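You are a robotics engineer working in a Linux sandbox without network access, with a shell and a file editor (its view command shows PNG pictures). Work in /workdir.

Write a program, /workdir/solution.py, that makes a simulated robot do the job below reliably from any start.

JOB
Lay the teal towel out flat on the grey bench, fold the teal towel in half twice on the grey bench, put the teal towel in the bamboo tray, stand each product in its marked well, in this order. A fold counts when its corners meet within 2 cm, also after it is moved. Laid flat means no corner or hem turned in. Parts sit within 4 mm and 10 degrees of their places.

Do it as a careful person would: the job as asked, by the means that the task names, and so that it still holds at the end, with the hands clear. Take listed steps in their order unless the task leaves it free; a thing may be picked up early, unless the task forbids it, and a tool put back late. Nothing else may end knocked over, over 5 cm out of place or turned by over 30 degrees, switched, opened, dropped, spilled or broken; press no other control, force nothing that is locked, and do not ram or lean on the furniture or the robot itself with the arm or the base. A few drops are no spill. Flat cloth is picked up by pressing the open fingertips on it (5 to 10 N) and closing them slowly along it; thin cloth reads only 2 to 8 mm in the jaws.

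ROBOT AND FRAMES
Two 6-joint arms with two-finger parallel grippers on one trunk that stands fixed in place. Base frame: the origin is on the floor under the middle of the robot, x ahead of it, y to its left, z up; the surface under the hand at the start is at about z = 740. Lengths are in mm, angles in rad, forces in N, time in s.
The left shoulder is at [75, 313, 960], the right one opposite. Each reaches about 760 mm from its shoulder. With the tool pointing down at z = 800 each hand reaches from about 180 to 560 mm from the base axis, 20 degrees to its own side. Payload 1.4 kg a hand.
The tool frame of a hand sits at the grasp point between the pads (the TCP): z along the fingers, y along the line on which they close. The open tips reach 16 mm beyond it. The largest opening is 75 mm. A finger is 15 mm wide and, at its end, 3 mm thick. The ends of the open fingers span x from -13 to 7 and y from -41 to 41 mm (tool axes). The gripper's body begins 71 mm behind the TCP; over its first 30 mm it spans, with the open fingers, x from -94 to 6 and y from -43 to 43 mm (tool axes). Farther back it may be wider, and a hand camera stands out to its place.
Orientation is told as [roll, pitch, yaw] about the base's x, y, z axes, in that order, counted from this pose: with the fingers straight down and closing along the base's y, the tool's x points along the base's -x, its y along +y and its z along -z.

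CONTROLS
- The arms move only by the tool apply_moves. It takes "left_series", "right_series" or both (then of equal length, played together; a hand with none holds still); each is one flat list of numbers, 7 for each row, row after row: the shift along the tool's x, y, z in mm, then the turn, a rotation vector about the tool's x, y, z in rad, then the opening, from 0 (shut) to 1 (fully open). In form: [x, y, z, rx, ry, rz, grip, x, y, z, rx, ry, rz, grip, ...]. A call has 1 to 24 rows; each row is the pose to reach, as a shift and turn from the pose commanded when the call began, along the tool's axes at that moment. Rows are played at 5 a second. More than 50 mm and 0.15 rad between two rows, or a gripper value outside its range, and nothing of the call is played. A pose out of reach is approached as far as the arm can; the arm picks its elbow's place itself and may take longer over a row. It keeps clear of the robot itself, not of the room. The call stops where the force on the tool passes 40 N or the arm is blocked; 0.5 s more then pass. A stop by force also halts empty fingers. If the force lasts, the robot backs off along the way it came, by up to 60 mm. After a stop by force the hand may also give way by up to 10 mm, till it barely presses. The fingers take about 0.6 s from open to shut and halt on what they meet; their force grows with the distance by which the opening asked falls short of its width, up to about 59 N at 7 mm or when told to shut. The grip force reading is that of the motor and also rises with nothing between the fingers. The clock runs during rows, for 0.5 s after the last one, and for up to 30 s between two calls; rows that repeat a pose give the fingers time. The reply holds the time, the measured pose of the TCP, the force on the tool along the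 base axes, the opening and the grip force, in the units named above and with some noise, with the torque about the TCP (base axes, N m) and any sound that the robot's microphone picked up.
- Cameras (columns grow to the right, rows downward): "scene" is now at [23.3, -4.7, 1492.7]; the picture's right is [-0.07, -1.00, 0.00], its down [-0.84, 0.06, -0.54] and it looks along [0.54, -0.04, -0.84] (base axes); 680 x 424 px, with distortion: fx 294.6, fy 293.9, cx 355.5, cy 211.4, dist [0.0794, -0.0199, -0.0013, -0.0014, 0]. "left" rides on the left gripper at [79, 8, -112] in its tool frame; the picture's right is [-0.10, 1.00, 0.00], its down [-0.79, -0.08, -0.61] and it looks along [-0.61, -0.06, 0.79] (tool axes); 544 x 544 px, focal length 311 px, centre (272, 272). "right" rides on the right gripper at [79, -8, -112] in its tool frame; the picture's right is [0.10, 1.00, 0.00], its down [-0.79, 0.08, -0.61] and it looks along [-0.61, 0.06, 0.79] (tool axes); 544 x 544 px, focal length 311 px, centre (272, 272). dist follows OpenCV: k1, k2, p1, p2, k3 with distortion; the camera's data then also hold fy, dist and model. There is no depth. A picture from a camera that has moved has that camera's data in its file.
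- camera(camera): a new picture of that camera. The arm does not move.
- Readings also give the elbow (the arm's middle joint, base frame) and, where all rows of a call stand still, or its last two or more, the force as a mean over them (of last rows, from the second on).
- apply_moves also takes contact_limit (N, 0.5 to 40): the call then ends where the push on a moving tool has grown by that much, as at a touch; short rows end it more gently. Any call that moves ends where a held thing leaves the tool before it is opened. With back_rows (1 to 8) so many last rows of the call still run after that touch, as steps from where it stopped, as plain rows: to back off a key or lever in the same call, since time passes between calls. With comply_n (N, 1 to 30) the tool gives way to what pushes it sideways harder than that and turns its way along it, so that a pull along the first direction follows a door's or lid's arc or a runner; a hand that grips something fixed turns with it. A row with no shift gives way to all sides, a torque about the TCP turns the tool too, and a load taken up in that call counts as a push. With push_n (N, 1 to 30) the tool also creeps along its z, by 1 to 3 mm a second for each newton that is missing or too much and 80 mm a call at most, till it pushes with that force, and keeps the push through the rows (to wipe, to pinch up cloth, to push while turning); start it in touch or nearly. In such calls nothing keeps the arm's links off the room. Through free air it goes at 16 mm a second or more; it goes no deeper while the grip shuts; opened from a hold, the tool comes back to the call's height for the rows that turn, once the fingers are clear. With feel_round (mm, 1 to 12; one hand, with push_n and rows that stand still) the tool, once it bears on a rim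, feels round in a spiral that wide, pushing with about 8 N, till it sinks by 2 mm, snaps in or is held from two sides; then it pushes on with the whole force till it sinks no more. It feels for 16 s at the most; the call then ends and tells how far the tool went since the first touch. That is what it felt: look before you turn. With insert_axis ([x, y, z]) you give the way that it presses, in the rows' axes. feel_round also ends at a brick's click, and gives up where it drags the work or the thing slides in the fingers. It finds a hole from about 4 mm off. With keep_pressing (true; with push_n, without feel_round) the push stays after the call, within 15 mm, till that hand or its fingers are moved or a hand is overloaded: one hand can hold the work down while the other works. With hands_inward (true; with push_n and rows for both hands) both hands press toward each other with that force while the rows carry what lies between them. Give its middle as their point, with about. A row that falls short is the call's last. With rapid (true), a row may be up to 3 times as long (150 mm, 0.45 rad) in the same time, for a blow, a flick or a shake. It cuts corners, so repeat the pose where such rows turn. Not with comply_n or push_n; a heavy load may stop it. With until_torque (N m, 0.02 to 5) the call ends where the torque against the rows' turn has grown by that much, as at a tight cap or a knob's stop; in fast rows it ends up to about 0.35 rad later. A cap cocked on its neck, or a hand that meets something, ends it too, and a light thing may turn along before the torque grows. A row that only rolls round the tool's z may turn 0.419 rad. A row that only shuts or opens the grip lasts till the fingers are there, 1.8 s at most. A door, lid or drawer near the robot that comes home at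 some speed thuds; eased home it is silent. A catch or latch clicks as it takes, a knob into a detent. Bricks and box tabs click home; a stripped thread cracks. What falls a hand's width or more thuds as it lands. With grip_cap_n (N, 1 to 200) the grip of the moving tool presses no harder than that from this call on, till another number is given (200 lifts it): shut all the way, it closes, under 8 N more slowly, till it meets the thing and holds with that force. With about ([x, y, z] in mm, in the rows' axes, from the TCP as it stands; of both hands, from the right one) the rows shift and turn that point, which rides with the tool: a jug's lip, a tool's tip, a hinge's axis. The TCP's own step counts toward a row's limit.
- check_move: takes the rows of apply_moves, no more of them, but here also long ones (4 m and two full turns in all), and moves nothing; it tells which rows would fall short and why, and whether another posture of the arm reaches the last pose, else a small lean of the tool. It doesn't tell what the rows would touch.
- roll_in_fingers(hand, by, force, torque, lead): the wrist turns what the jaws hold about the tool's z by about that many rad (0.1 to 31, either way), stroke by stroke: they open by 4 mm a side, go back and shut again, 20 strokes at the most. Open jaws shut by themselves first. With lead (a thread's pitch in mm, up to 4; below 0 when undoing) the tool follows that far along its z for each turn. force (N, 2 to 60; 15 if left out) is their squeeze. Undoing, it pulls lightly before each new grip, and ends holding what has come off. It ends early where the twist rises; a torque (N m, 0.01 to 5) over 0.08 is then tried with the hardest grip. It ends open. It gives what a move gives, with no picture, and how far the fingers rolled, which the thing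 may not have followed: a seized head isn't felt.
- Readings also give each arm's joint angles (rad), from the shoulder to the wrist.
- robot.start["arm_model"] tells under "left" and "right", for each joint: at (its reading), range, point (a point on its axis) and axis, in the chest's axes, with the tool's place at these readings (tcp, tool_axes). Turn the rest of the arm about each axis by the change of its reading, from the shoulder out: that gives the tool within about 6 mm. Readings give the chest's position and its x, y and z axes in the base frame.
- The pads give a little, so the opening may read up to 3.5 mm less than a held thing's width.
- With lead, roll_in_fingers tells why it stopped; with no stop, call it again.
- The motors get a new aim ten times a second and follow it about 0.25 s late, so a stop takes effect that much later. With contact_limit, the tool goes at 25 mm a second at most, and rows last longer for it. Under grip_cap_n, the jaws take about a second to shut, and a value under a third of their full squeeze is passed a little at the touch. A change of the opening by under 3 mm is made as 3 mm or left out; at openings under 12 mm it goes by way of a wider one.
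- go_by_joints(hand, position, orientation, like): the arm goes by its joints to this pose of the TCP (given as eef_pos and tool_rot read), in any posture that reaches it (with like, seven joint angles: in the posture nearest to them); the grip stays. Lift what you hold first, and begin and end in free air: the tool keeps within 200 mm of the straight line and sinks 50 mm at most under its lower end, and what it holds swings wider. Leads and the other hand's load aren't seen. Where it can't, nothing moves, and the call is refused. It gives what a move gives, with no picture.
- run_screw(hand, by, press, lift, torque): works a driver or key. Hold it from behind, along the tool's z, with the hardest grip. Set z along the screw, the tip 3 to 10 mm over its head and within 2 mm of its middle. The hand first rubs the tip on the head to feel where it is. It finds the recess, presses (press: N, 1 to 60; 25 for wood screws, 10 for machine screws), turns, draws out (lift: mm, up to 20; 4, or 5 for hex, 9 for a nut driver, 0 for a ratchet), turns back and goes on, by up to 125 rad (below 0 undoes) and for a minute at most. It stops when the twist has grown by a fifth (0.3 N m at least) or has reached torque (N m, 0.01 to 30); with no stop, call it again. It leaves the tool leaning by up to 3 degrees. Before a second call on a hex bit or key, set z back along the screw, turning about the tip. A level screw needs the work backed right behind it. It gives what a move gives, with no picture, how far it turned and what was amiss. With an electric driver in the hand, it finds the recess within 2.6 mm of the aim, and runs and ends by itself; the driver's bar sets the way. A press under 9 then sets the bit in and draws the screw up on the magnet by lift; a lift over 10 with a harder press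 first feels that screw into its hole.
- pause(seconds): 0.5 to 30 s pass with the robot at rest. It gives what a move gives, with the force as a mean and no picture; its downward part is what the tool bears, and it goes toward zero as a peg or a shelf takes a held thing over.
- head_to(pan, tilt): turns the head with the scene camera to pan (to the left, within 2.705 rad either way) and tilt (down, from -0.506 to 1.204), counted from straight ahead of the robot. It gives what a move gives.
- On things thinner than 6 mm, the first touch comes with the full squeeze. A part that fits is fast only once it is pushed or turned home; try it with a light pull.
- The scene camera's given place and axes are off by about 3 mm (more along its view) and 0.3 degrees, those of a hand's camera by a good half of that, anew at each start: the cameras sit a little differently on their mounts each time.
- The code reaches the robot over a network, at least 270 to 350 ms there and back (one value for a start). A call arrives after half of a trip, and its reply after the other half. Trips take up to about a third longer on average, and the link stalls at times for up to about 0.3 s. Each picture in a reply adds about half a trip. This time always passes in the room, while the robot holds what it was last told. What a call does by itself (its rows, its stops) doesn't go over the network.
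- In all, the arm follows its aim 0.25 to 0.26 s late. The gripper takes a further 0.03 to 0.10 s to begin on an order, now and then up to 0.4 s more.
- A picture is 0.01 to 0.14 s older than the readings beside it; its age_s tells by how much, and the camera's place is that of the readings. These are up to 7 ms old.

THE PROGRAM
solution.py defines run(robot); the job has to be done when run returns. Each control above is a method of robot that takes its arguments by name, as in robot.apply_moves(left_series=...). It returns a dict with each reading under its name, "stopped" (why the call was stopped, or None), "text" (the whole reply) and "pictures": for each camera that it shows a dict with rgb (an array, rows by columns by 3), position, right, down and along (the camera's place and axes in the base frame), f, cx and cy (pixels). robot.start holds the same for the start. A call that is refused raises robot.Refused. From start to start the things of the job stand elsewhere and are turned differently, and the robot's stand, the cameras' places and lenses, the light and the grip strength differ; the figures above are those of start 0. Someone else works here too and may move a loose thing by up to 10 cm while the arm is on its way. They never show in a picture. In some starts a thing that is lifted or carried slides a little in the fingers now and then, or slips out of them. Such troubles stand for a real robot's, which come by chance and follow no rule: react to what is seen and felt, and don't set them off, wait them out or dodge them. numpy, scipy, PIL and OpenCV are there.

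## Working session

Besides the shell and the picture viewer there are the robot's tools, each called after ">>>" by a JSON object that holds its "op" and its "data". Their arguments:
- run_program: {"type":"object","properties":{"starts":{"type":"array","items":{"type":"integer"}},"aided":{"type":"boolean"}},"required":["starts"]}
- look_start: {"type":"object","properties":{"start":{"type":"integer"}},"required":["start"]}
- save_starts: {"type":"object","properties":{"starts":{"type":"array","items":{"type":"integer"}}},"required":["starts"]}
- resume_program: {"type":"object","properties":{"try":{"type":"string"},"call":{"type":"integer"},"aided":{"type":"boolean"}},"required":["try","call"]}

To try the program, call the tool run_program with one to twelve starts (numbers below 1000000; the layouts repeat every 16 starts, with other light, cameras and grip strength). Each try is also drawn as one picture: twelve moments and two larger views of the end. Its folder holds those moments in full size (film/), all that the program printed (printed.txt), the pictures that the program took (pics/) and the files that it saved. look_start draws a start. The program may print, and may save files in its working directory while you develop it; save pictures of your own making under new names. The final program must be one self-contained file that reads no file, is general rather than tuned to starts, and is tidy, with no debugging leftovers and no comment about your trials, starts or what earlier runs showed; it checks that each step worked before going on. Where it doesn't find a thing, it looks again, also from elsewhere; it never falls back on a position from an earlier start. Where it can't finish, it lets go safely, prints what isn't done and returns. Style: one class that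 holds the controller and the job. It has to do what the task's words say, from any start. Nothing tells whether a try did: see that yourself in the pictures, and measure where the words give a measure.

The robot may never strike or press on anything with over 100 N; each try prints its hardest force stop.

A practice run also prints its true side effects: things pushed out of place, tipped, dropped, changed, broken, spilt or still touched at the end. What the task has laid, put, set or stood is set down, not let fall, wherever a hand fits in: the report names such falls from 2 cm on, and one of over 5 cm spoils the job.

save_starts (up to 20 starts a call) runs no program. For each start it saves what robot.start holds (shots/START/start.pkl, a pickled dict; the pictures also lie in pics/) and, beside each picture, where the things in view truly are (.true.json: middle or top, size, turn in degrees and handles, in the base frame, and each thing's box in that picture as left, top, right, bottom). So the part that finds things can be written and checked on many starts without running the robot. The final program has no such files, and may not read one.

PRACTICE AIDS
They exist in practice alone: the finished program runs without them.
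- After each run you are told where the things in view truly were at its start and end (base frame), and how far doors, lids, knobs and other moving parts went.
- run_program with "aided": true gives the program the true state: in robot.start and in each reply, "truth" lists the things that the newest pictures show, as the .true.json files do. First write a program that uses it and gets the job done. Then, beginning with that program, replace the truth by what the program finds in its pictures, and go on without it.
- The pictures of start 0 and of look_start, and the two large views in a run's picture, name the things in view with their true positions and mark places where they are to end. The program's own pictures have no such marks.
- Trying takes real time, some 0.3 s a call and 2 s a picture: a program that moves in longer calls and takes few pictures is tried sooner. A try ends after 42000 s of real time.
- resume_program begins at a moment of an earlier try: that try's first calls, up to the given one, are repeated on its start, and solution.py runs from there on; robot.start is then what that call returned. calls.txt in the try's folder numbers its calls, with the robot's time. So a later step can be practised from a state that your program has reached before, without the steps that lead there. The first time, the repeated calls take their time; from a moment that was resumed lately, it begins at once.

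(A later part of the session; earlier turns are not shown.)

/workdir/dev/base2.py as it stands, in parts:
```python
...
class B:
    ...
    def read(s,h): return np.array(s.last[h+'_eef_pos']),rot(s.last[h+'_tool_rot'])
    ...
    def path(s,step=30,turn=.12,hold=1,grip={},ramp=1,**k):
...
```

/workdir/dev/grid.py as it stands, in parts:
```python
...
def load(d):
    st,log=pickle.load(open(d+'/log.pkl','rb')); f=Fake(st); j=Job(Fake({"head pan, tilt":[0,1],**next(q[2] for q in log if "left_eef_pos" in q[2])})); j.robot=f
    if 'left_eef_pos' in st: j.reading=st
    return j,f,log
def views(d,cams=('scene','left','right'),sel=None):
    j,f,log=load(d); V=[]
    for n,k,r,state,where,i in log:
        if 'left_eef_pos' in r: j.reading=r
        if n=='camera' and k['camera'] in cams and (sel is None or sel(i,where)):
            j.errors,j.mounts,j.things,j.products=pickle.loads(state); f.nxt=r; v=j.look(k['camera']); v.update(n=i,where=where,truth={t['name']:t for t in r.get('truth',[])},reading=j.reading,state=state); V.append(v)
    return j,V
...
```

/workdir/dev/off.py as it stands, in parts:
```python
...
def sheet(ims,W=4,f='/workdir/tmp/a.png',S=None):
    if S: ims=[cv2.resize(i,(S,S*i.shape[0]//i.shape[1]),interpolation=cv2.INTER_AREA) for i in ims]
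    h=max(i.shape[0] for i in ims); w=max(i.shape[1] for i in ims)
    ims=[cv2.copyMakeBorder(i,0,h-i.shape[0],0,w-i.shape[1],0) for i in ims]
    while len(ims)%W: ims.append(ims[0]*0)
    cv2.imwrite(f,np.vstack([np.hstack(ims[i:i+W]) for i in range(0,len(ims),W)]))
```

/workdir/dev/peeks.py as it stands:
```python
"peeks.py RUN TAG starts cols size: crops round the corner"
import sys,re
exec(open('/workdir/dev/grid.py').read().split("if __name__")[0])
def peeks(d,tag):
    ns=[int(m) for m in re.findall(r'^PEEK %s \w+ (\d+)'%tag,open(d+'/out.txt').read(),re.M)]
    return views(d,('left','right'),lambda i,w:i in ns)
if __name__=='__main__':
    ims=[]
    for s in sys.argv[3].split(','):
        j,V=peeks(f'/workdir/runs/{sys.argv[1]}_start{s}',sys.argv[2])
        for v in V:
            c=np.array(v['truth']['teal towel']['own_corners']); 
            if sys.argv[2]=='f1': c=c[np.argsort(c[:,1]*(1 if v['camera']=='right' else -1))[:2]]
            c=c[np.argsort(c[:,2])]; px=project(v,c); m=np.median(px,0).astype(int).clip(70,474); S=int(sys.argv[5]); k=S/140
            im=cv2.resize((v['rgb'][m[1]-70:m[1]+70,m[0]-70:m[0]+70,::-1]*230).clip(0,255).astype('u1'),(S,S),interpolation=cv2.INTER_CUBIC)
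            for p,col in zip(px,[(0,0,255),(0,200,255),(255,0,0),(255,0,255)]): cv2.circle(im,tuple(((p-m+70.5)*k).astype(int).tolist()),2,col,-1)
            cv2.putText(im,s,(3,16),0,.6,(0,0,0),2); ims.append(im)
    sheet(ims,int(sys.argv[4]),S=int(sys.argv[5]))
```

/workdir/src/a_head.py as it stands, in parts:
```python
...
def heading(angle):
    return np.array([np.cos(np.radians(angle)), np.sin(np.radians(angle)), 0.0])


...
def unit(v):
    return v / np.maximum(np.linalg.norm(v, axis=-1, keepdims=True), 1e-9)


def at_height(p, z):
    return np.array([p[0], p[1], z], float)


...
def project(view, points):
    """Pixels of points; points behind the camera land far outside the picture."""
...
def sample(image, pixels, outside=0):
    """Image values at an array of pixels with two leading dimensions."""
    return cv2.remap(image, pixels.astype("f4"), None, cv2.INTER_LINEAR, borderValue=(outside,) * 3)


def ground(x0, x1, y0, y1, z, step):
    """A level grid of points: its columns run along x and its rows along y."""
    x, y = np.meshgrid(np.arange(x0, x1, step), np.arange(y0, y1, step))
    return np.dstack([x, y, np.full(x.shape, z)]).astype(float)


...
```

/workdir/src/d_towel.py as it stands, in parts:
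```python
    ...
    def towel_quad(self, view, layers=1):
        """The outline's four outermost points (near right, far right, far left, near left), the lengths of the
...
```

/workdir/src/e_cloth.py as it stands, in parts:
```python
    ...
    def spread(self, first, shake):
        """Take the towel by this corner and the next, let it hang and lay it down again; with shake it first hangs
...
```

View /workdir/tmp/a.png

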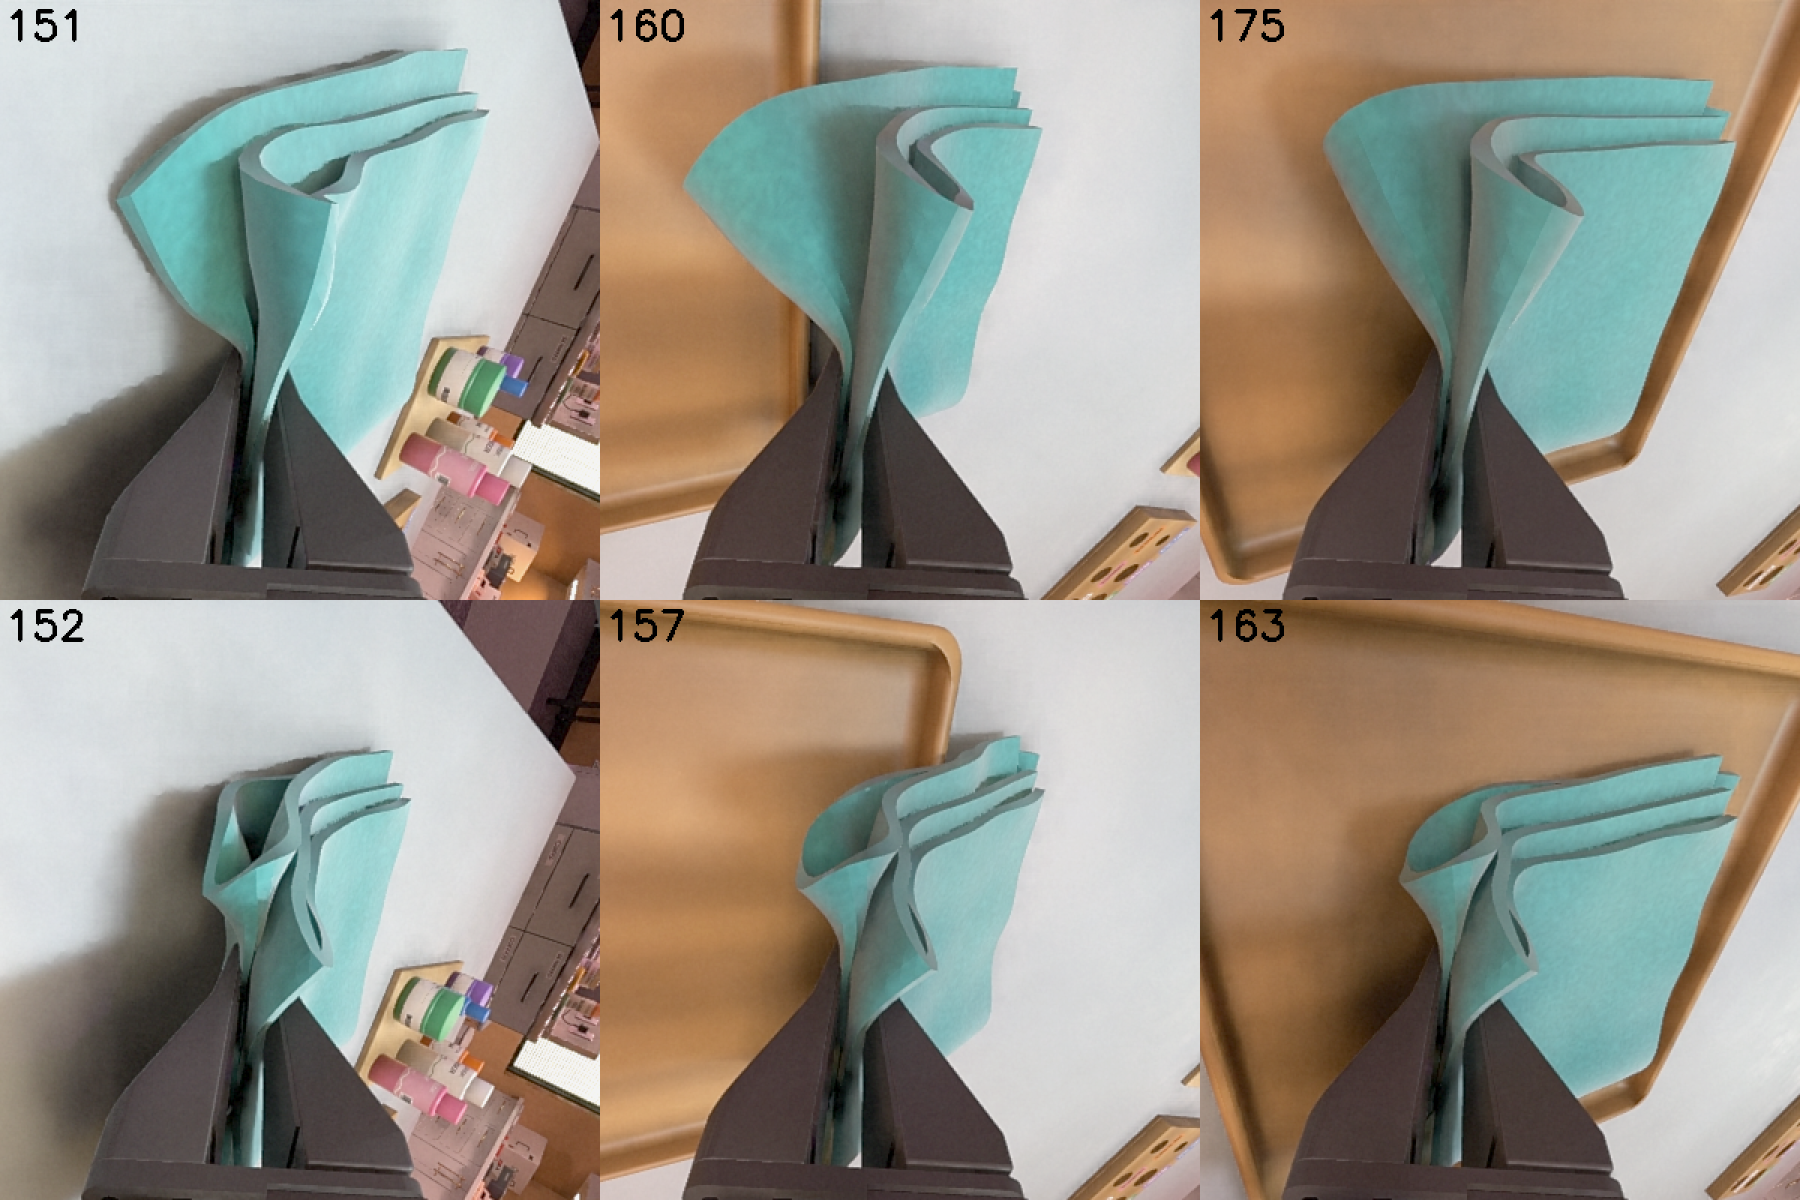

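```bash
cd /workdir && cat runs/063_*/printed.txt | cut -c1-330; python3 dev/peeks.py 063 tray 65,66,67,68,70,72,74,76,77,79 6 300
```

```text
EXC Unfinished("the towel won't lie flat")
1.0 125 | f1 [[10,-3],[-12,3]] | f2 [[10,-1],[-4,-6],[-15,-20]] 31 | stroked [[11,-2],[-1,-3],[-7,-8]] 18 | slid [[11,-2],[-1,-2],[-7,-8]] 19 | tray [[11,-1],[2,0],[-5,-1]] 15 | 310
1.0 551 | f1 [[9,-3],[-10,10]] | f2 [[10,-1],[9,-13],[-1,-22]] 23 | stroked [[10,-2],[15,-11],[7,-16]] 18 | slid [[10,-2],[16,-11],[8,-16]] 19 | tray [[11,-4],[19,-11],[8,-14]] 21 | 0.99 131 | f1 [[-1,-23],[-12,4]] | f2 [[2,-16],[-17,4],[-26,2]] 33 | stroked [[6,-13],[-11,6],[-20,10]] 33 | slid [[6,-13],[-10,6],[-19,10]] 33 | tr
0.99 558 | f1 [[4,-3],[-7,1]] | f2 [[3,-2],[2,-10],[-30,-14]] 35 | stroked [[3,-1],[3,-8],[-14,-6]] 18 | slid [[3,-1],[4,-7],[-14,-6]] 18 | tray [[11,-10],[10,-9],[-12,-5]] 23 | 0.98 354 | f1 [[7,-9],[-14,10]] | f2 [[11,-6],[-2,0],[-9,-14]] 21 | stroked [[12,-7],[3,-1],[-1,-4]] 14 | slid [[11,-7],[2,0],[-3,-3]] 15 | tray [[13,-2
EXC RuntimeError('long')
0.99 195 | f1 [[7,-7],[-14,1]] | f2 [[6,-6],[-7,-1],[-16,-5]] 22 | stroked [[7,-8],[-6,-1],[-9,-1]] 17 | slid [[7,-8],[-6,-2],[-9,-2]] 16 | tray [[9,-26],[-1,-22],[-8,-19]] 27 | 381
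EXC RuntimeError('long')
0.99 122 | f1 [[9,-7],[-13,13]] | f2 [[9,-5],[6,-12],[-10,-9]] 19 | stroked [[10,-4],[7,-10],[-8,0]] 18 | slid [[9,-4],[8,-9],[-8,0]] 18 | tray [[14,-22],[16,-26],[-1,-17]] 30 | 310
0.98 635 | f1 [[10,-2],[-14,2]] | f2 [[7,-2],[-1,-7],[-15,-12]] 24 | stroked [[6,-3],[32,-5],[6,10]] 32 | slid [[7,-3],[32,-4],[7,10]] 31 | tray [[22,-35],[50,-33],[28,-26]] 59 | 0.98 287 | f1 [[13,-5],[-18,7]] | f2 [[14,-4],[-2,-9],[-10,-19]] 28 | stroked [[13,-5],[1,-7],[-3,-13]] 17 | slid [[13,-4],[1,-8],[-2,-13]] 17 | tray [
EXC RuntimeError('long')
EXC Unfinished("the towel won't lie flat")
0.99 101 | f1 [[-5,-16],[-11,-6]] | f2 [[0,-7],[-5,-4],[-15,0]] 16 | stroked [[3,-6],[-1,-3],[-7,3]] 13 | slid [[3,-6],[-1,-3],[-8,1]] 12 | tray [[5,-22],[3,-19],[-8,-11]] 23 | 301
EXC RuntimeError('long')
1.0 98 | f1 [[7,-3],[-14,6]] | f2 [[7,-3],[4,-15],[-4,-23]] 22 | stroked [[9,-3],[14,-14],[6,-16]] 20 | slid [[9,-2],[14,-13],[5,-15]] 19 | tray [[12,-13],[20,-18],[6,-16]] 26 | 286
EXC RuntimeError('long')
1.0 110 | f1 [[2,-12],[-11,6]] | f2 [[4,-10],[-6,4],[-17,-7]] 21 | stroked [[7,-8],[-2,3],[-11,2]] 20 | slid [[7,-9],[-3,3],[-12,1]] 21 | tray [[11,-18],[5,-14],[-4,-11]] 21 | 296
0.99 370 | f1 [[3,-2],[-9,-2]] | nofold
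f2 [[1,-2],[-304,-1],[-312,-1]] 313 | 0.99 111 | f1 [[9,0],[-11,11]] | f2 [[7,3],[5,0],[-9,-6]] 18 | stroked [[5,2],[6,1],[-6,2]] 12 | slid [[6,3],[6,2],[-5,1]] 11 | tray [[11,-12],[13,-11],[-1,-5]] 17 | 293
EXC RuntimeError('long')
```

View /workdir/tmp/a.png

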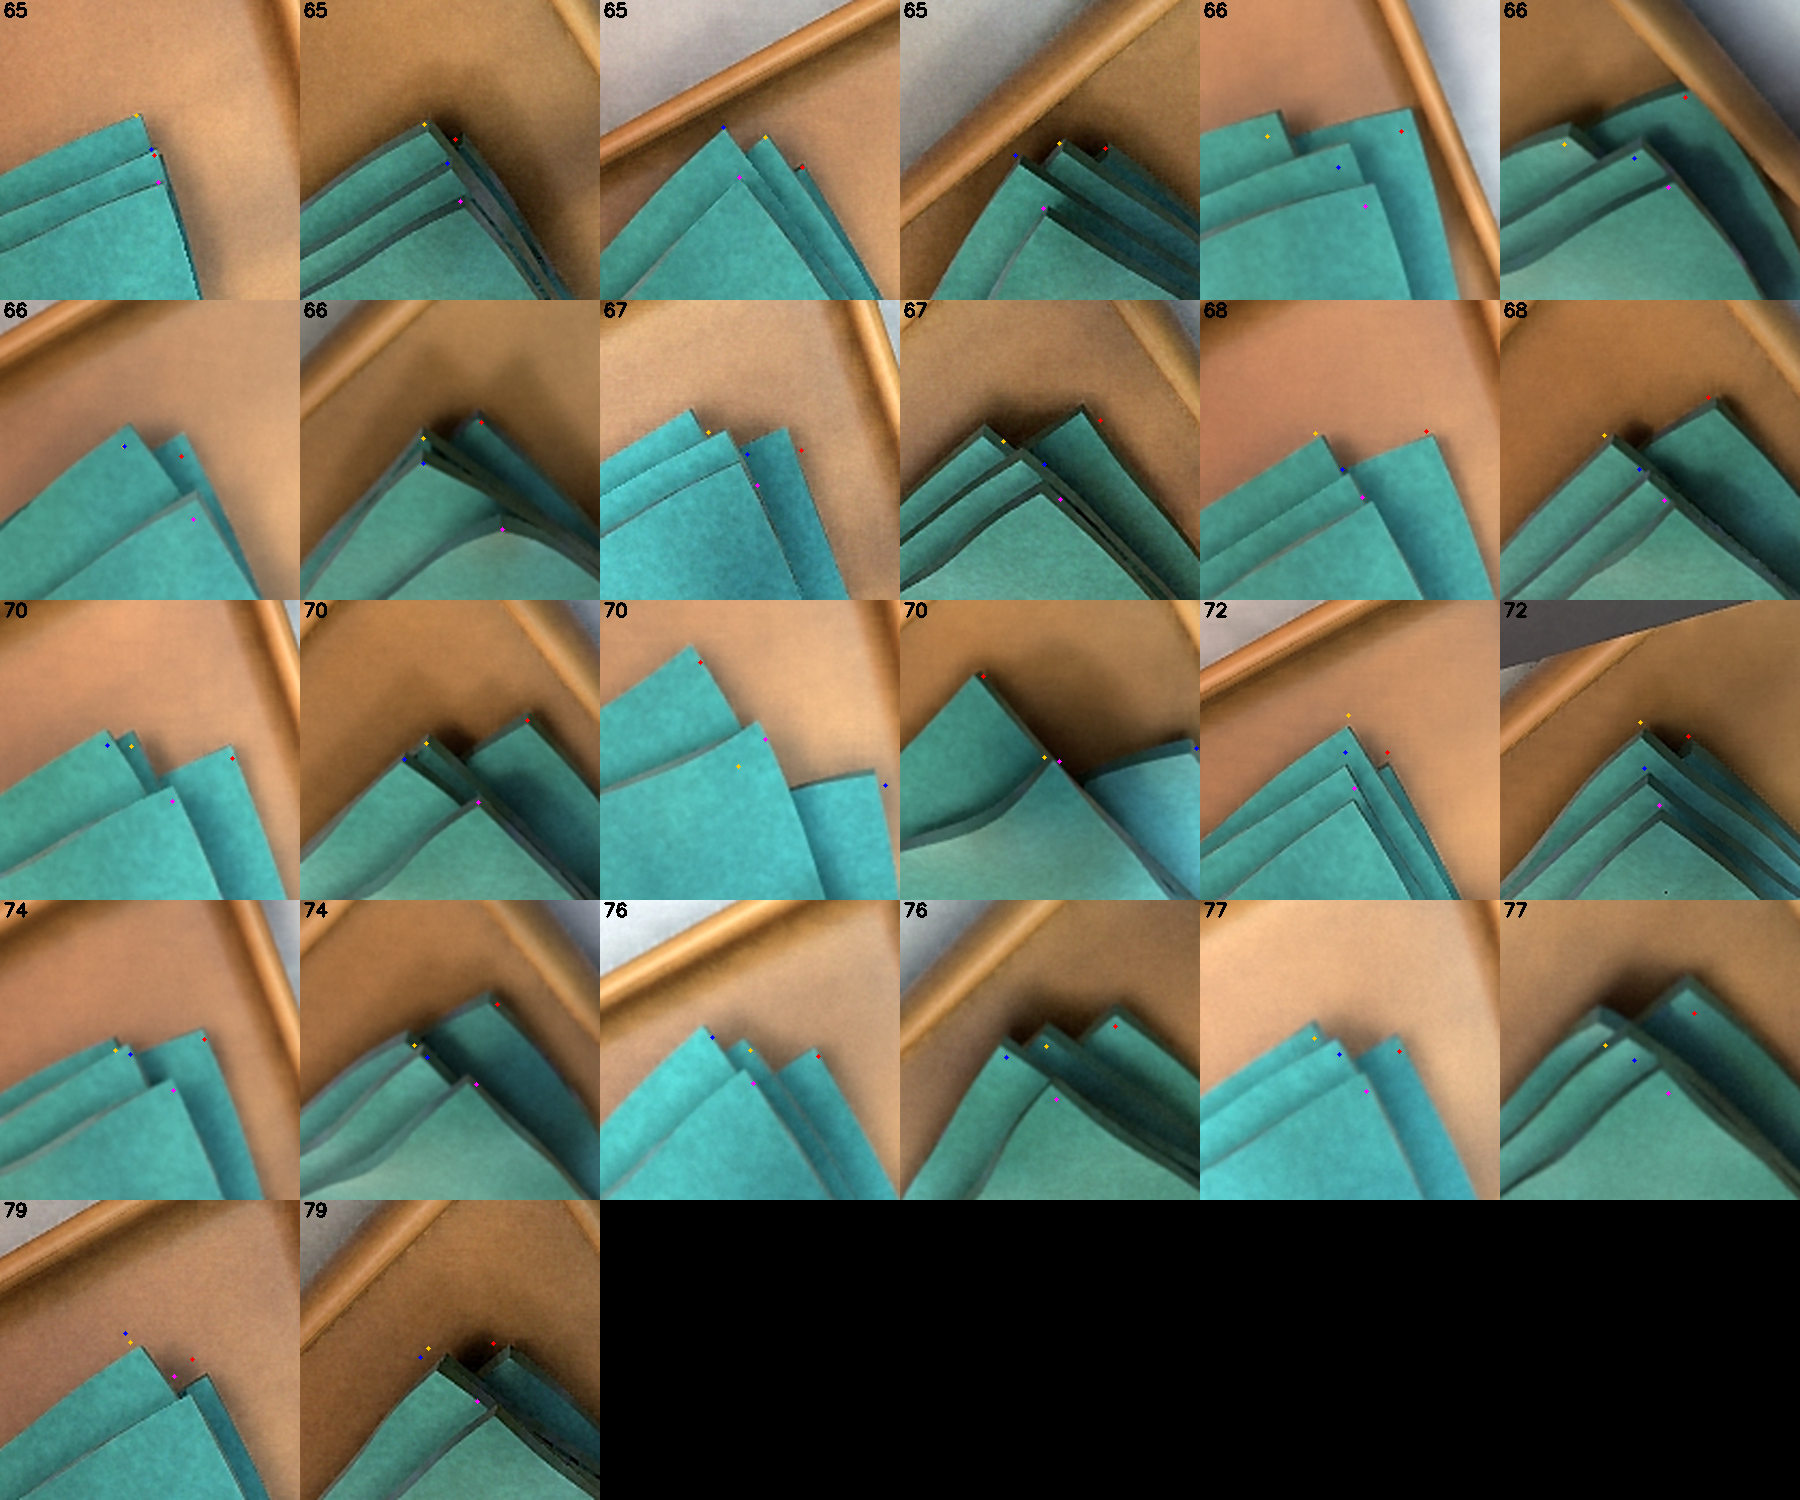

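```bash
cd /workdir && cat > tmp/spread.py <<'EOF'
import sys,re,os
exec(open('/workdir/dev/peeks.py').read().split("if __name__=='__main__':\n    ims")[0])
def cases(runs):
    fn='/workdir/tmp/peek_%s.pkl'%'_'.join(runs)
    if os.path.exists(fn): return pickle.load(open(fn,'rb'))
    C=[]
    for r in runs:
      for d in sorted(glob.glob(f'/workdir/runs/{r}_*')):
        for tag in ('f1','tray'):
            j,V=peeks(d,tag)
            if not V: continue
            j,S=views(d,('scene',))
            for v in V:
                sc=[s for s in S if s['n']<v['n']][-1]; q,L,a=j.towel_quad(sc,2 if tag=='f1' else 4)
                c=np.array(v['truth']['teal towel']['own_corners'])
                if tag=='f1': c=c[np.argsort(c[:,1]*(1 if v['camera']=='right' else -1))[:2]]
                i=(0 if v['camera']=='right' else 3) if tag=='f1' else 3
                C.append(dict(name=d[-11:].replace('start',''),tag=tag,v={k:x for k,x in v.items() if k not in('reading','state')},q=q,i=i,c=c[np.argsort(c[:,2])],a=a,L=L))
    pickle.dump(C,open(fn,'wb')); return C
if __name__=='__main__':
    C=cases(['062','063']); print(len(C),sum(c['tag']=='f1' for c in C))
    ims=[]
    for c in C:
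        if c['tag']!='f1': continue
        q,i,v=c['q'],c['i'],c['v']; u,w=unit(q[i]-q[i-1]),unit(q[i]-q[(i+1)%4])
        g=ground(-75,25,-75,25,0,0.5); P=at_height(q[i],749)+g[...,:1]*u+g[...,1:2]*w
        im=(sample(v['rgb'],project(v,P))[...,::-1]*230).clip(0,255).astype('u1')
        d=np.linalg.norm(c['c'][:,None,:2]-c['c'][:,:2],axis=-1).max()
        cv2.putText(im,f"{c['name']} {d:.0f}",(3,192),0,.55,(0,0,0),2); ims.append(im)
    sheet(ims,10,S=190)
EOF
python3 tmp/spread.py
```

```text
120 72
```

View /workdir/tmp/a.png

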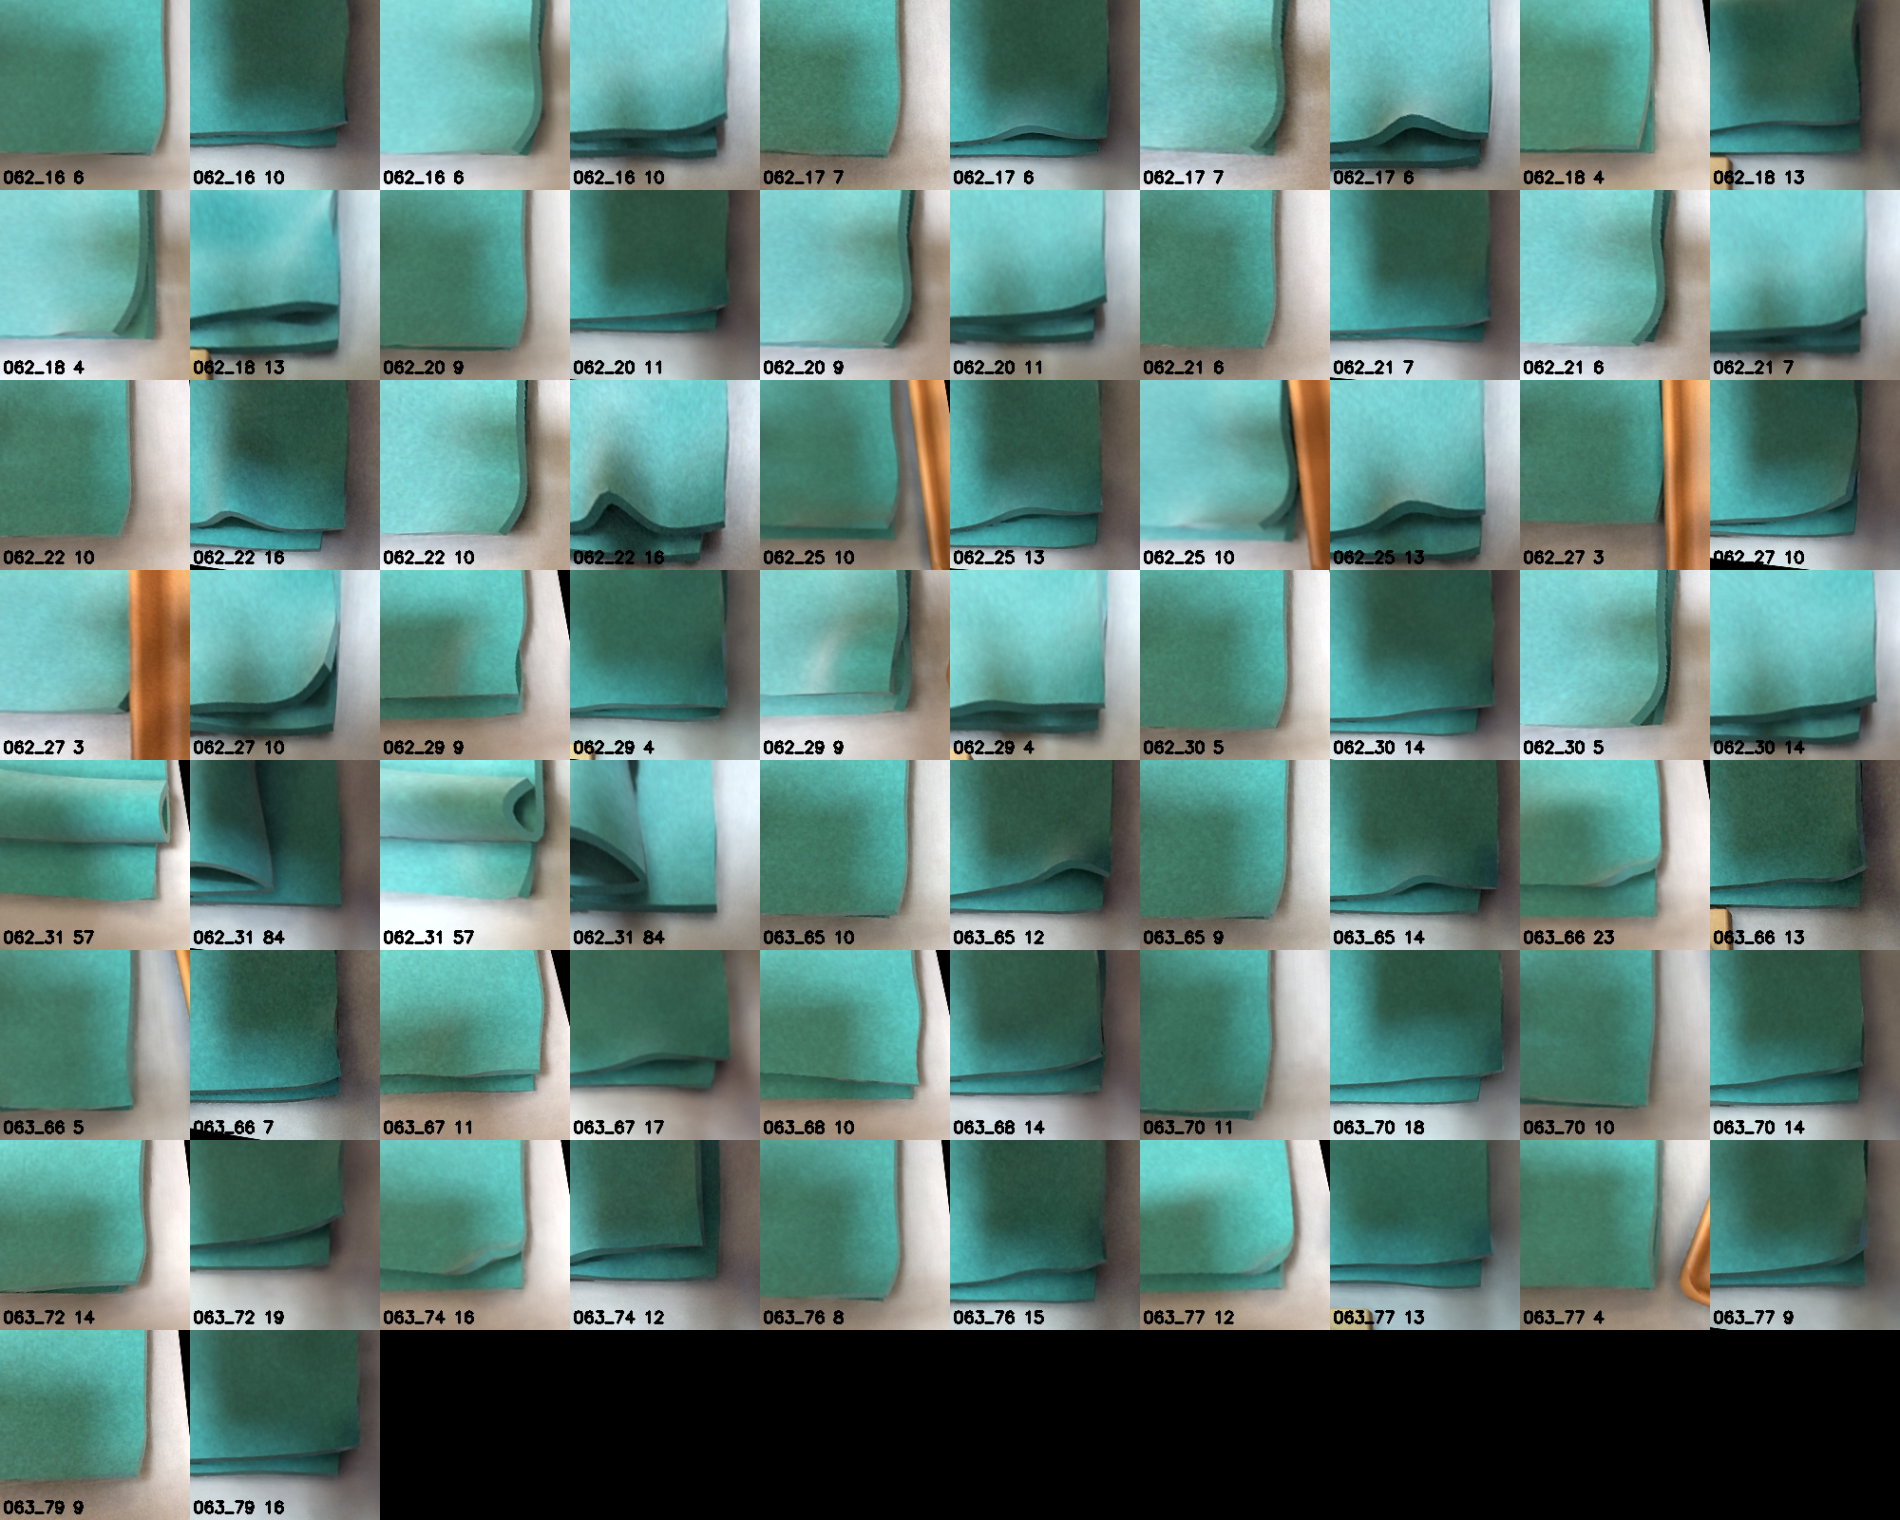

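```bash
cd /workdir && cat > tmp/spread2.py <<'EOF'
exec(open('/workdir/tmp/spread.py').read().split("if __name__=='__main__':\n    C=")[0])
def measure(view,q,i,top,dbg=None,K=4.0,sig=1.3):
    u,w=unit(q[i]-q[i-1]),unit(q[i]-q[(i+1)%4])
    g=ground(-70,30,-70,30,0,0.5); P=at_height(q[i],top)+g[...,:1]*u+g[...,1:2]*w
    log=cv2.GaussianBlur(np.log(sample(view['rgb'],project(view,P))+0.03),(0,0),sig)
    red,green,blue=np.moveaxis(log,-1,0)
    teal=(green-red>0.12)&(green-blue<0.4)&(green-blue>-0.25)
    teal=cv2.morphologyEx(teal.astype('u1'),cv2.MORPH_OPEN,np.ones((3,3)))
    # edges: second derivative
    fine=log[...,1]-cv2.GaussianBlur(log[...,1],(0,0),3)
    gx,gy=(cv2.Sobel(fine,-1,a,1-a) for a in (1,0))
    T=cv2.GaussianBlur(np.dstack([gx*gx-gy*gy,2*gx*gy]),(0,0),2.0); e=np.linalg.norm(T,axis=2)**.5
    edge=e>K*np.median(e[teal>0])
    face=cv2.morphologyEx(teal&~edge,cv2.MORPH_OPEN,cv2.getStructuringElement(cv2.MORPH_ELLIPSE,(9,9)))
    n,lab=cv2.connectedComponents(face); k=np.bincount(lab[:50,:50].ravel(),minlength=2)[1:].argmax()+1; face=lab==k
    if not face.any(): return 99,None
    n,lab=cv2.connectedComponents(teal); teal=lab==lab[face][0]
    pts=[g[face][(g[face]@heading(45)).argmax()]+[2.5,2.5,0]]+[g[teal][(g[teal]@heading(a)).argmax()] for a in (20,45,70)]
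    pts=np.array(pts); d=np.linalg.norm(pts[:,None]-pts,axis=2).max()
    im=(sample(view['rgb'],project(view,P))[...,::-1]*230).clip(0,255).astype('u1'); im[edge]=im[edge]//2+np.uint8([0,0,100]); im[face]=im[face]//4*3+60
    for p in pts: cv2.circle(im,(int((p[0]+70)*2),int((p[1]+70)*2)),3,(0,255,255),-1)
    return d,im
if __name__=='__main__':
    ims=[]
    for c in cases(['062','063']):
        if c['tag']!=sys.argv[1]: continue
        m,im=measure(c['v'],c['q'],c['i'],751 if c['tag']=='f1' else 762,K=float(sys.argv[2]))
        d=np.linalg.norm(c['c'][:,None,:2]-c['c'][:,:2],axis=-1).max()
        if im is None: im=np.zeros((200,200,3),'u1')
        cv2.putText(im,f"{c['name']} {d:.0f} {m:.0f}",(3,192),0,.55,(0,0,0),2); ims.append(im)
    sheet(ims,10,S=190)
EOF
python3 tmp/spread2.py tray 3.5
```

```text
(no output)
```

View /workdir/tmp/a.png

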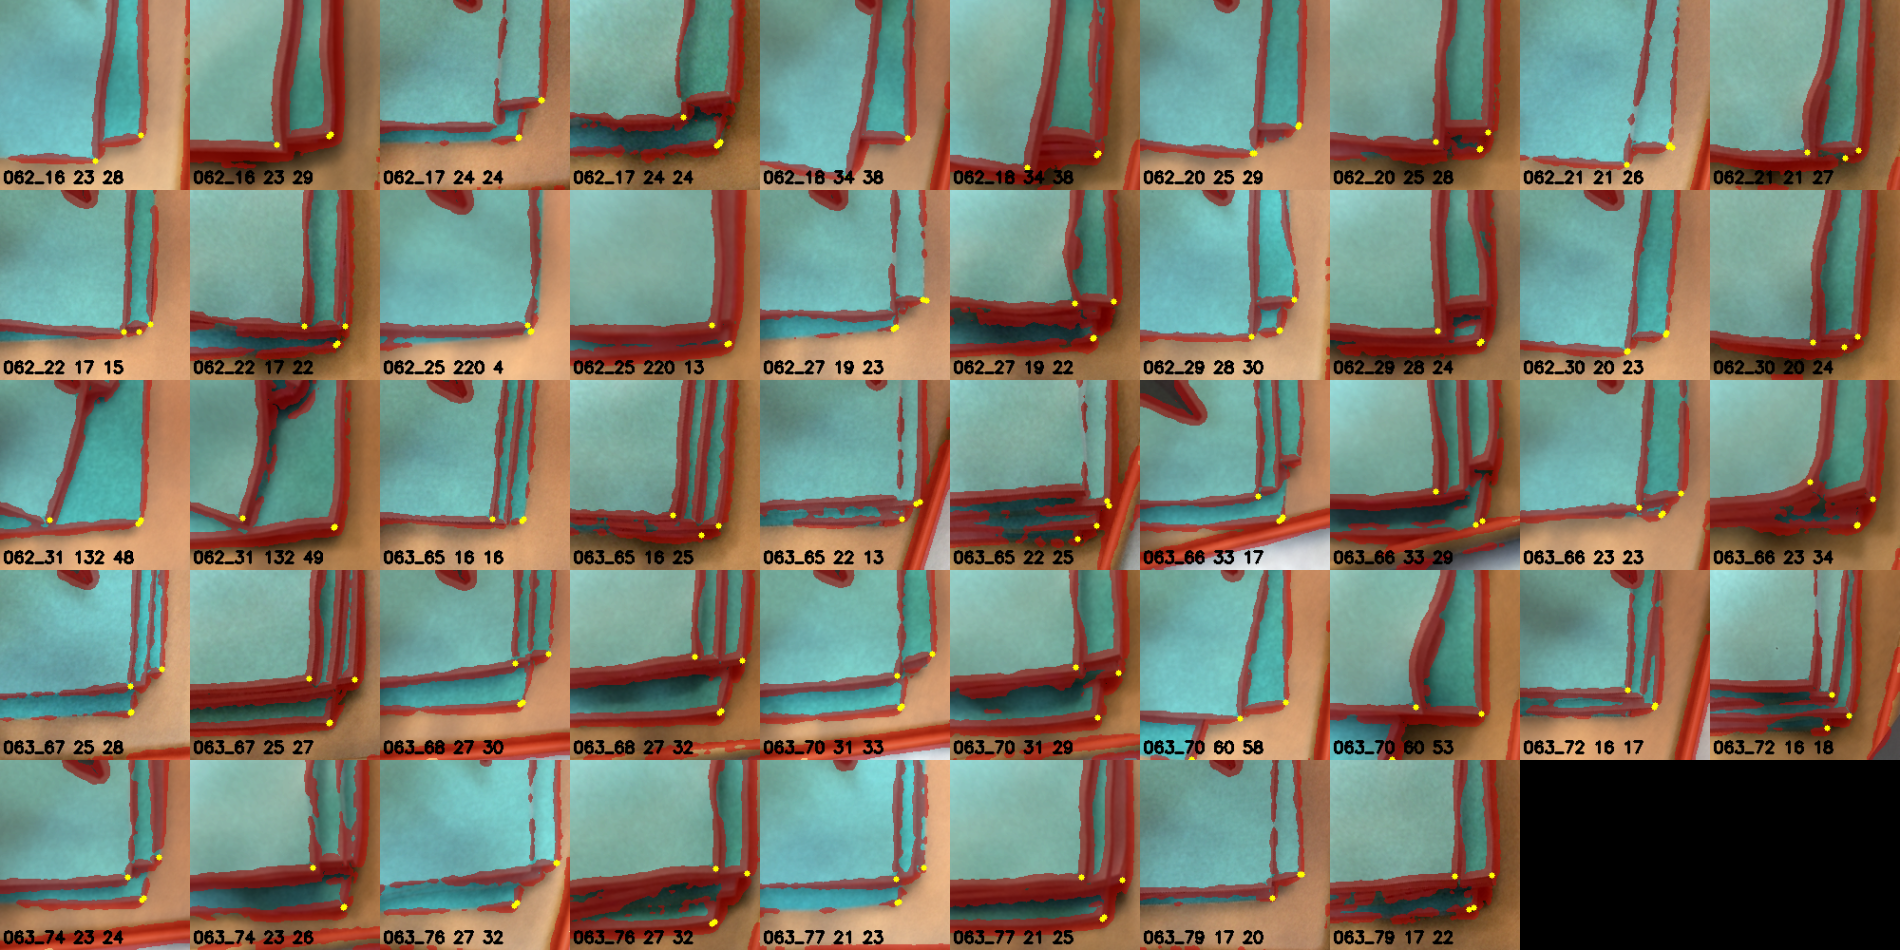

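```bash
cd /workdir && cat runs/062_start25/printed.txt | cut -c1-400; grep -n "^TW" runs/062_start25/out.txt | cut -c1-330; for s in 65 66 67 68 70 72 74 76 77 79; do echo -n "$s: "; awk '/MARK tray/{f=1} f&&/rise\/take_corner/&&n<2{printf "%s g%s ",$4,$NF; n++} f&&/^FLAT/{printf "%s ",$2}' runs/063_start$s/out.txt; echo; done
```

```text
1.0 108 | f1 [[5,-9],[-13,3]] | turned [[5,-8],[-12,3]] | f2 [[6,-3],[-6,-13],[-175,-128]] 219 | stroked [[7,-2],[1,1],[-179,-135]] 228 | tray [[2,-10],[-3,-3],[-182,-123]] 220 | 
65:TW smooth [[219.0, -272.0, 744.0], [527.0, -266.0, 744.0], [529.0, 43.0, 744.0], [215.0, 30.0, 744.0]] [309. 310. 314. 302.] 0.9908748226940967 [[212.0, -267.0, 749.0], [525.0, -264.0, 743.0], [527.0, 50.0, 743.0], [211.0, 37.0, 745.0]]
107:TW f1 [[285.0, -284.0, 748.0], [435.0, -294.0, 748.0], [446.0, 22.0, 748.0], [290.0, 25.0, 748.0]] [150. 317. 155. 309.] 0.5075047993873496 [[280.0, -281.0, 747.0], [289.0, -286.0, 764.0], [285.0, 19.0, 752.0], [288.0, 32.0, 745.0]]
129:TW turned [[218.0, -218.0, 748.0], [526.0, -190.0, 748.0], [506.0, -40.0, 748.0], [207.0, -66.0, 748.0]] [309. 151. 301. 152.] 0.48671881445274606 [[203.0, -59.0, 747.0], [199.0, -67.0, 763.0], [495.0, -31.0, 751.0], [507.0, -33.0, 745.0]]
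171:TW f2 [[258.0, -205.0, 752.0], [444.0, -190.0, 752.0], [449.0, -74.0, 752.0], [265.0, -53.0, 752.0]] [187. 117. 185. 151.] 0.2912497955095281 [[266.0, -45.0, 747.0], [260.0, -48.0, 755.0], [271.0, -58.0, 757.0], [435.0, -181.0, 768.0]]
184:TW stroked [[253.0, -196.0, 752.0], [438.0, -191.0, 752.0], [444.0, -75.0, 752.0], [263.0, -45.0, 752.0]] [185. 116. 183. 151.] 0.28638694987392227 [[264.0, -38.0, 746.0], [257.0, -40.0, 752.0], [263.0, -37.0, 756.0], [433.0, -185.0, 760.0]]
209:TW tray [[338.0, -506.0, 752.0], [481.0, -507.0, 752.0], [496.0, -359.0, 752.0], [322.0, -355.0, 752.0]] [143. 149. 174. 152.] 0.29175078397684323 [[314.0, -348.0, 750.0], [312.0, -358.0, 755.0], [317.0, -351.0, 760.0], [493.0, -476.0, 763.0]]
65: r g3.6 l g6.4 0.604 0.676 0.866 0.97 0.993 
66: r g3.7 l g4.6 0.764 0.555 0.898 0.975 
67: r g3.9 l g0.9 0.442 
68: r g5.1 l g4.2 0.465 0.508 0.529 
70: r g3.2 l g8.4 0.524 0.844 0.857 0.857 0.731 0.729 0.83 0.964 
72: r g4.8 l g0.0 0.424 0.477 
74: r g6.6 l g3.8 0.527 0.289 0.448 0.53 
76: r g2.3 l g3.6 0.468 0.637 0.327 0.393 0.666 
77: r g3.0 l g3.7 0.989 
79: r g7.7 l g0.0 0.461 0.529 0.768 0.802 0.808 
```

```bash
cd /workdir && cat tmp/seq2.py; cat runs/064_*/printed.txt | cut -c1-200; grep -c "" runs/064_start80/out.txt; grep -h "near the other" runs/064_*/out.txt | head -3
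```

```text
import sys
exec(open('/workdir/dev/grid.py').read().split("if __name__")[0])
ims=[]
for d,a,b in [x.split(':') for x in sys.argv[1].split(',')]:
  j,V=views('/workdir/runs/'+d,('scene',),lambda i,w:'lay_flat' in w or 'st' in w)
  for v in V[int(a):int(b)]:
    t=v['truth'].get('teal towel'); im,_=level(v,box=(160,700,-330,210))
    cv2.putText(im,f"{d.split('start')[1]} #{v['n']} {v['where'][1][:6]} {t and t['lies_open']}",(4,26),0,.9,(0,0,0),2); ims.append(im)
sheet(ims,int(sys.argv[2]),S=int(sys.argv[3]))
spread 88 ok | NEAR 96 11/3/5/6 | FAR 97 ok | s 100 ok | NEAR 98 ok | FAR 97 ok | s 100 ok | spread 89 ok | NEAR 89 ok | FAR 97 ok | s 100 ok | NEAR 97 ok | FAR 99 3/4/9/4 | s 101 ok | spread 93 8/3/2
197
     >> ['stopped in row 3 (left hand): the arm was blocked (arm near the other arm); the commanded pose is now the measured one']
     >> ['the left forearm leant on something, up to 5 N', 'stopped in row 3 (left hand): the arm was blocked (arm near the other arm); the commanded pose is now the measured one']
     >> ['stopped in row 2 (left hand): the arm was blocked (arm near the other arm); the commanded pose is now the measured one']
```

```bash
cd /workdir && cat > tmp/spread3.py <<'EOF'
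exec(open('/workdir/tmp/spread.py').read().split("if __name__=='__main__':\n    C=")[0])
def measure(view,q,i,top,K=3.0,disc=17):
    u,w=unit(q[i]-q[i-1]),unit(q[i]-q[(i+1)%4])
    g=ground(-70,35,-70,35,0,0.5); P=at_height(q[i],top)+g[...,:1]*u+g[...,1:2]*w
    log=cv2.GaussianBlur(np.log(sample(view['rgb'],project(view,P))+0.03),(0,0),1.3)
    red,green,blue=np.moveaxis(log,-1,0)
    teal=(green-red>0.12)&(green-blue<0.4)&(green-blue>-0.25)
    teal=cv2.morphologyEx(teal.astype('u1'),cv2.MORPH_CLOSE,np.ones((7,7)))
    teal=cv2.morphologyEx(teal,cv2.MORPH_OPEN,np.ones((5,5)))
    fine=green-cv2.GaussianBlur(green,(0,0),3)
    gx,gy=(cv2.Sobel(fine,-1,a,1-a) for a in (1,0))
    e=np.linalg.norm(cv2.GaussianBlur(np.dstack([gx*gx-gy*gy,2*gx*gy]),(0,0),2.0),axis=2)**.5
    edge=e>K*np.median(e[teal>0])
    depth=cv2.distanceTransform(teal&~edge,cv2.DIST_L2,5)
    n,lab=cv2.connectedComponents((depth>disc/2).astype('u1')); k=np.bincount(lab[:60,:60].ravel(),minlength=2)[1:].argmax()+1; face=lab==k
    if not face.any(): return 99,None
    pts=[g[face][(g[face]@heading(45)).argmax()]+(disc/4+2)*np.array([1,1,0])]
    c=max(cv2.findContours(teal,cv2.RETR_EXTERNAL,cv2.CHAIN_APPROX_NONE)[0],key=cv2.contourArea)
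    hull=cv2.convexHull(c)[:,0]; o=g[hull[:,1],hull[:,0]]
    c=c[:,0]; o=g[c[:,1],c[:,0]]; a,b=(unit(np.roll(o,n,0)-o) for n in(-12,12))
    bend=np.degrees(np.arctan2(np.cross(b,a)[:,2],(a*b).sum(1)))%360
    sel=(bend==minimum_filter1d(bend,15,mode='wrap'))&(bend<128)&(o[:,:2].min(1)>-60)&((a+b)@heading(45)<0)
    pts=np.array(pts+list(o[sel])); d=np.linalg.norm(pts[:,None]-pts,axis=2).max() if len(pts)>1 else 99
    im=(sample(view['rgb'],project(view,P))[...,::-1]*230).clip(0,255).astype('u1'); im[edge]=im[edge]//2+np.uint8([0,0,100]); im[face]=im[face]//4*3+60
    for p in pts: cv2.circle(im,(int((p[0]+70)*2),int((p[1]+70)*2)),3,(0,255,255),-1)
    return d,im
if __name__=='__main__':
    ims=[]
    for c in cases(['062','063']):
        if c['tag']!=sys.argv[1]: continue
        m,im=measure(c['v'],c['q'],c['i'],751 if c['tag']=='f1' else 762,K=float(sys.argv[2]))
        d=np.linalg.norm(c['c'][:,None,:2]-c['c'][:,:2],axis=-1).max()
        if im is None: im=np.zeros((200,200,3),'u1')
        cv2.putText(im,f"{c['name']} {d:.0f} {m:.0f}",(3,202),0,.55,(0,0,0),2); ims.append(im)
    sheet(ims,10,S=190)
EOF
python3 tmp/spread3.py tray 3.0
```

```text
(no output)
```

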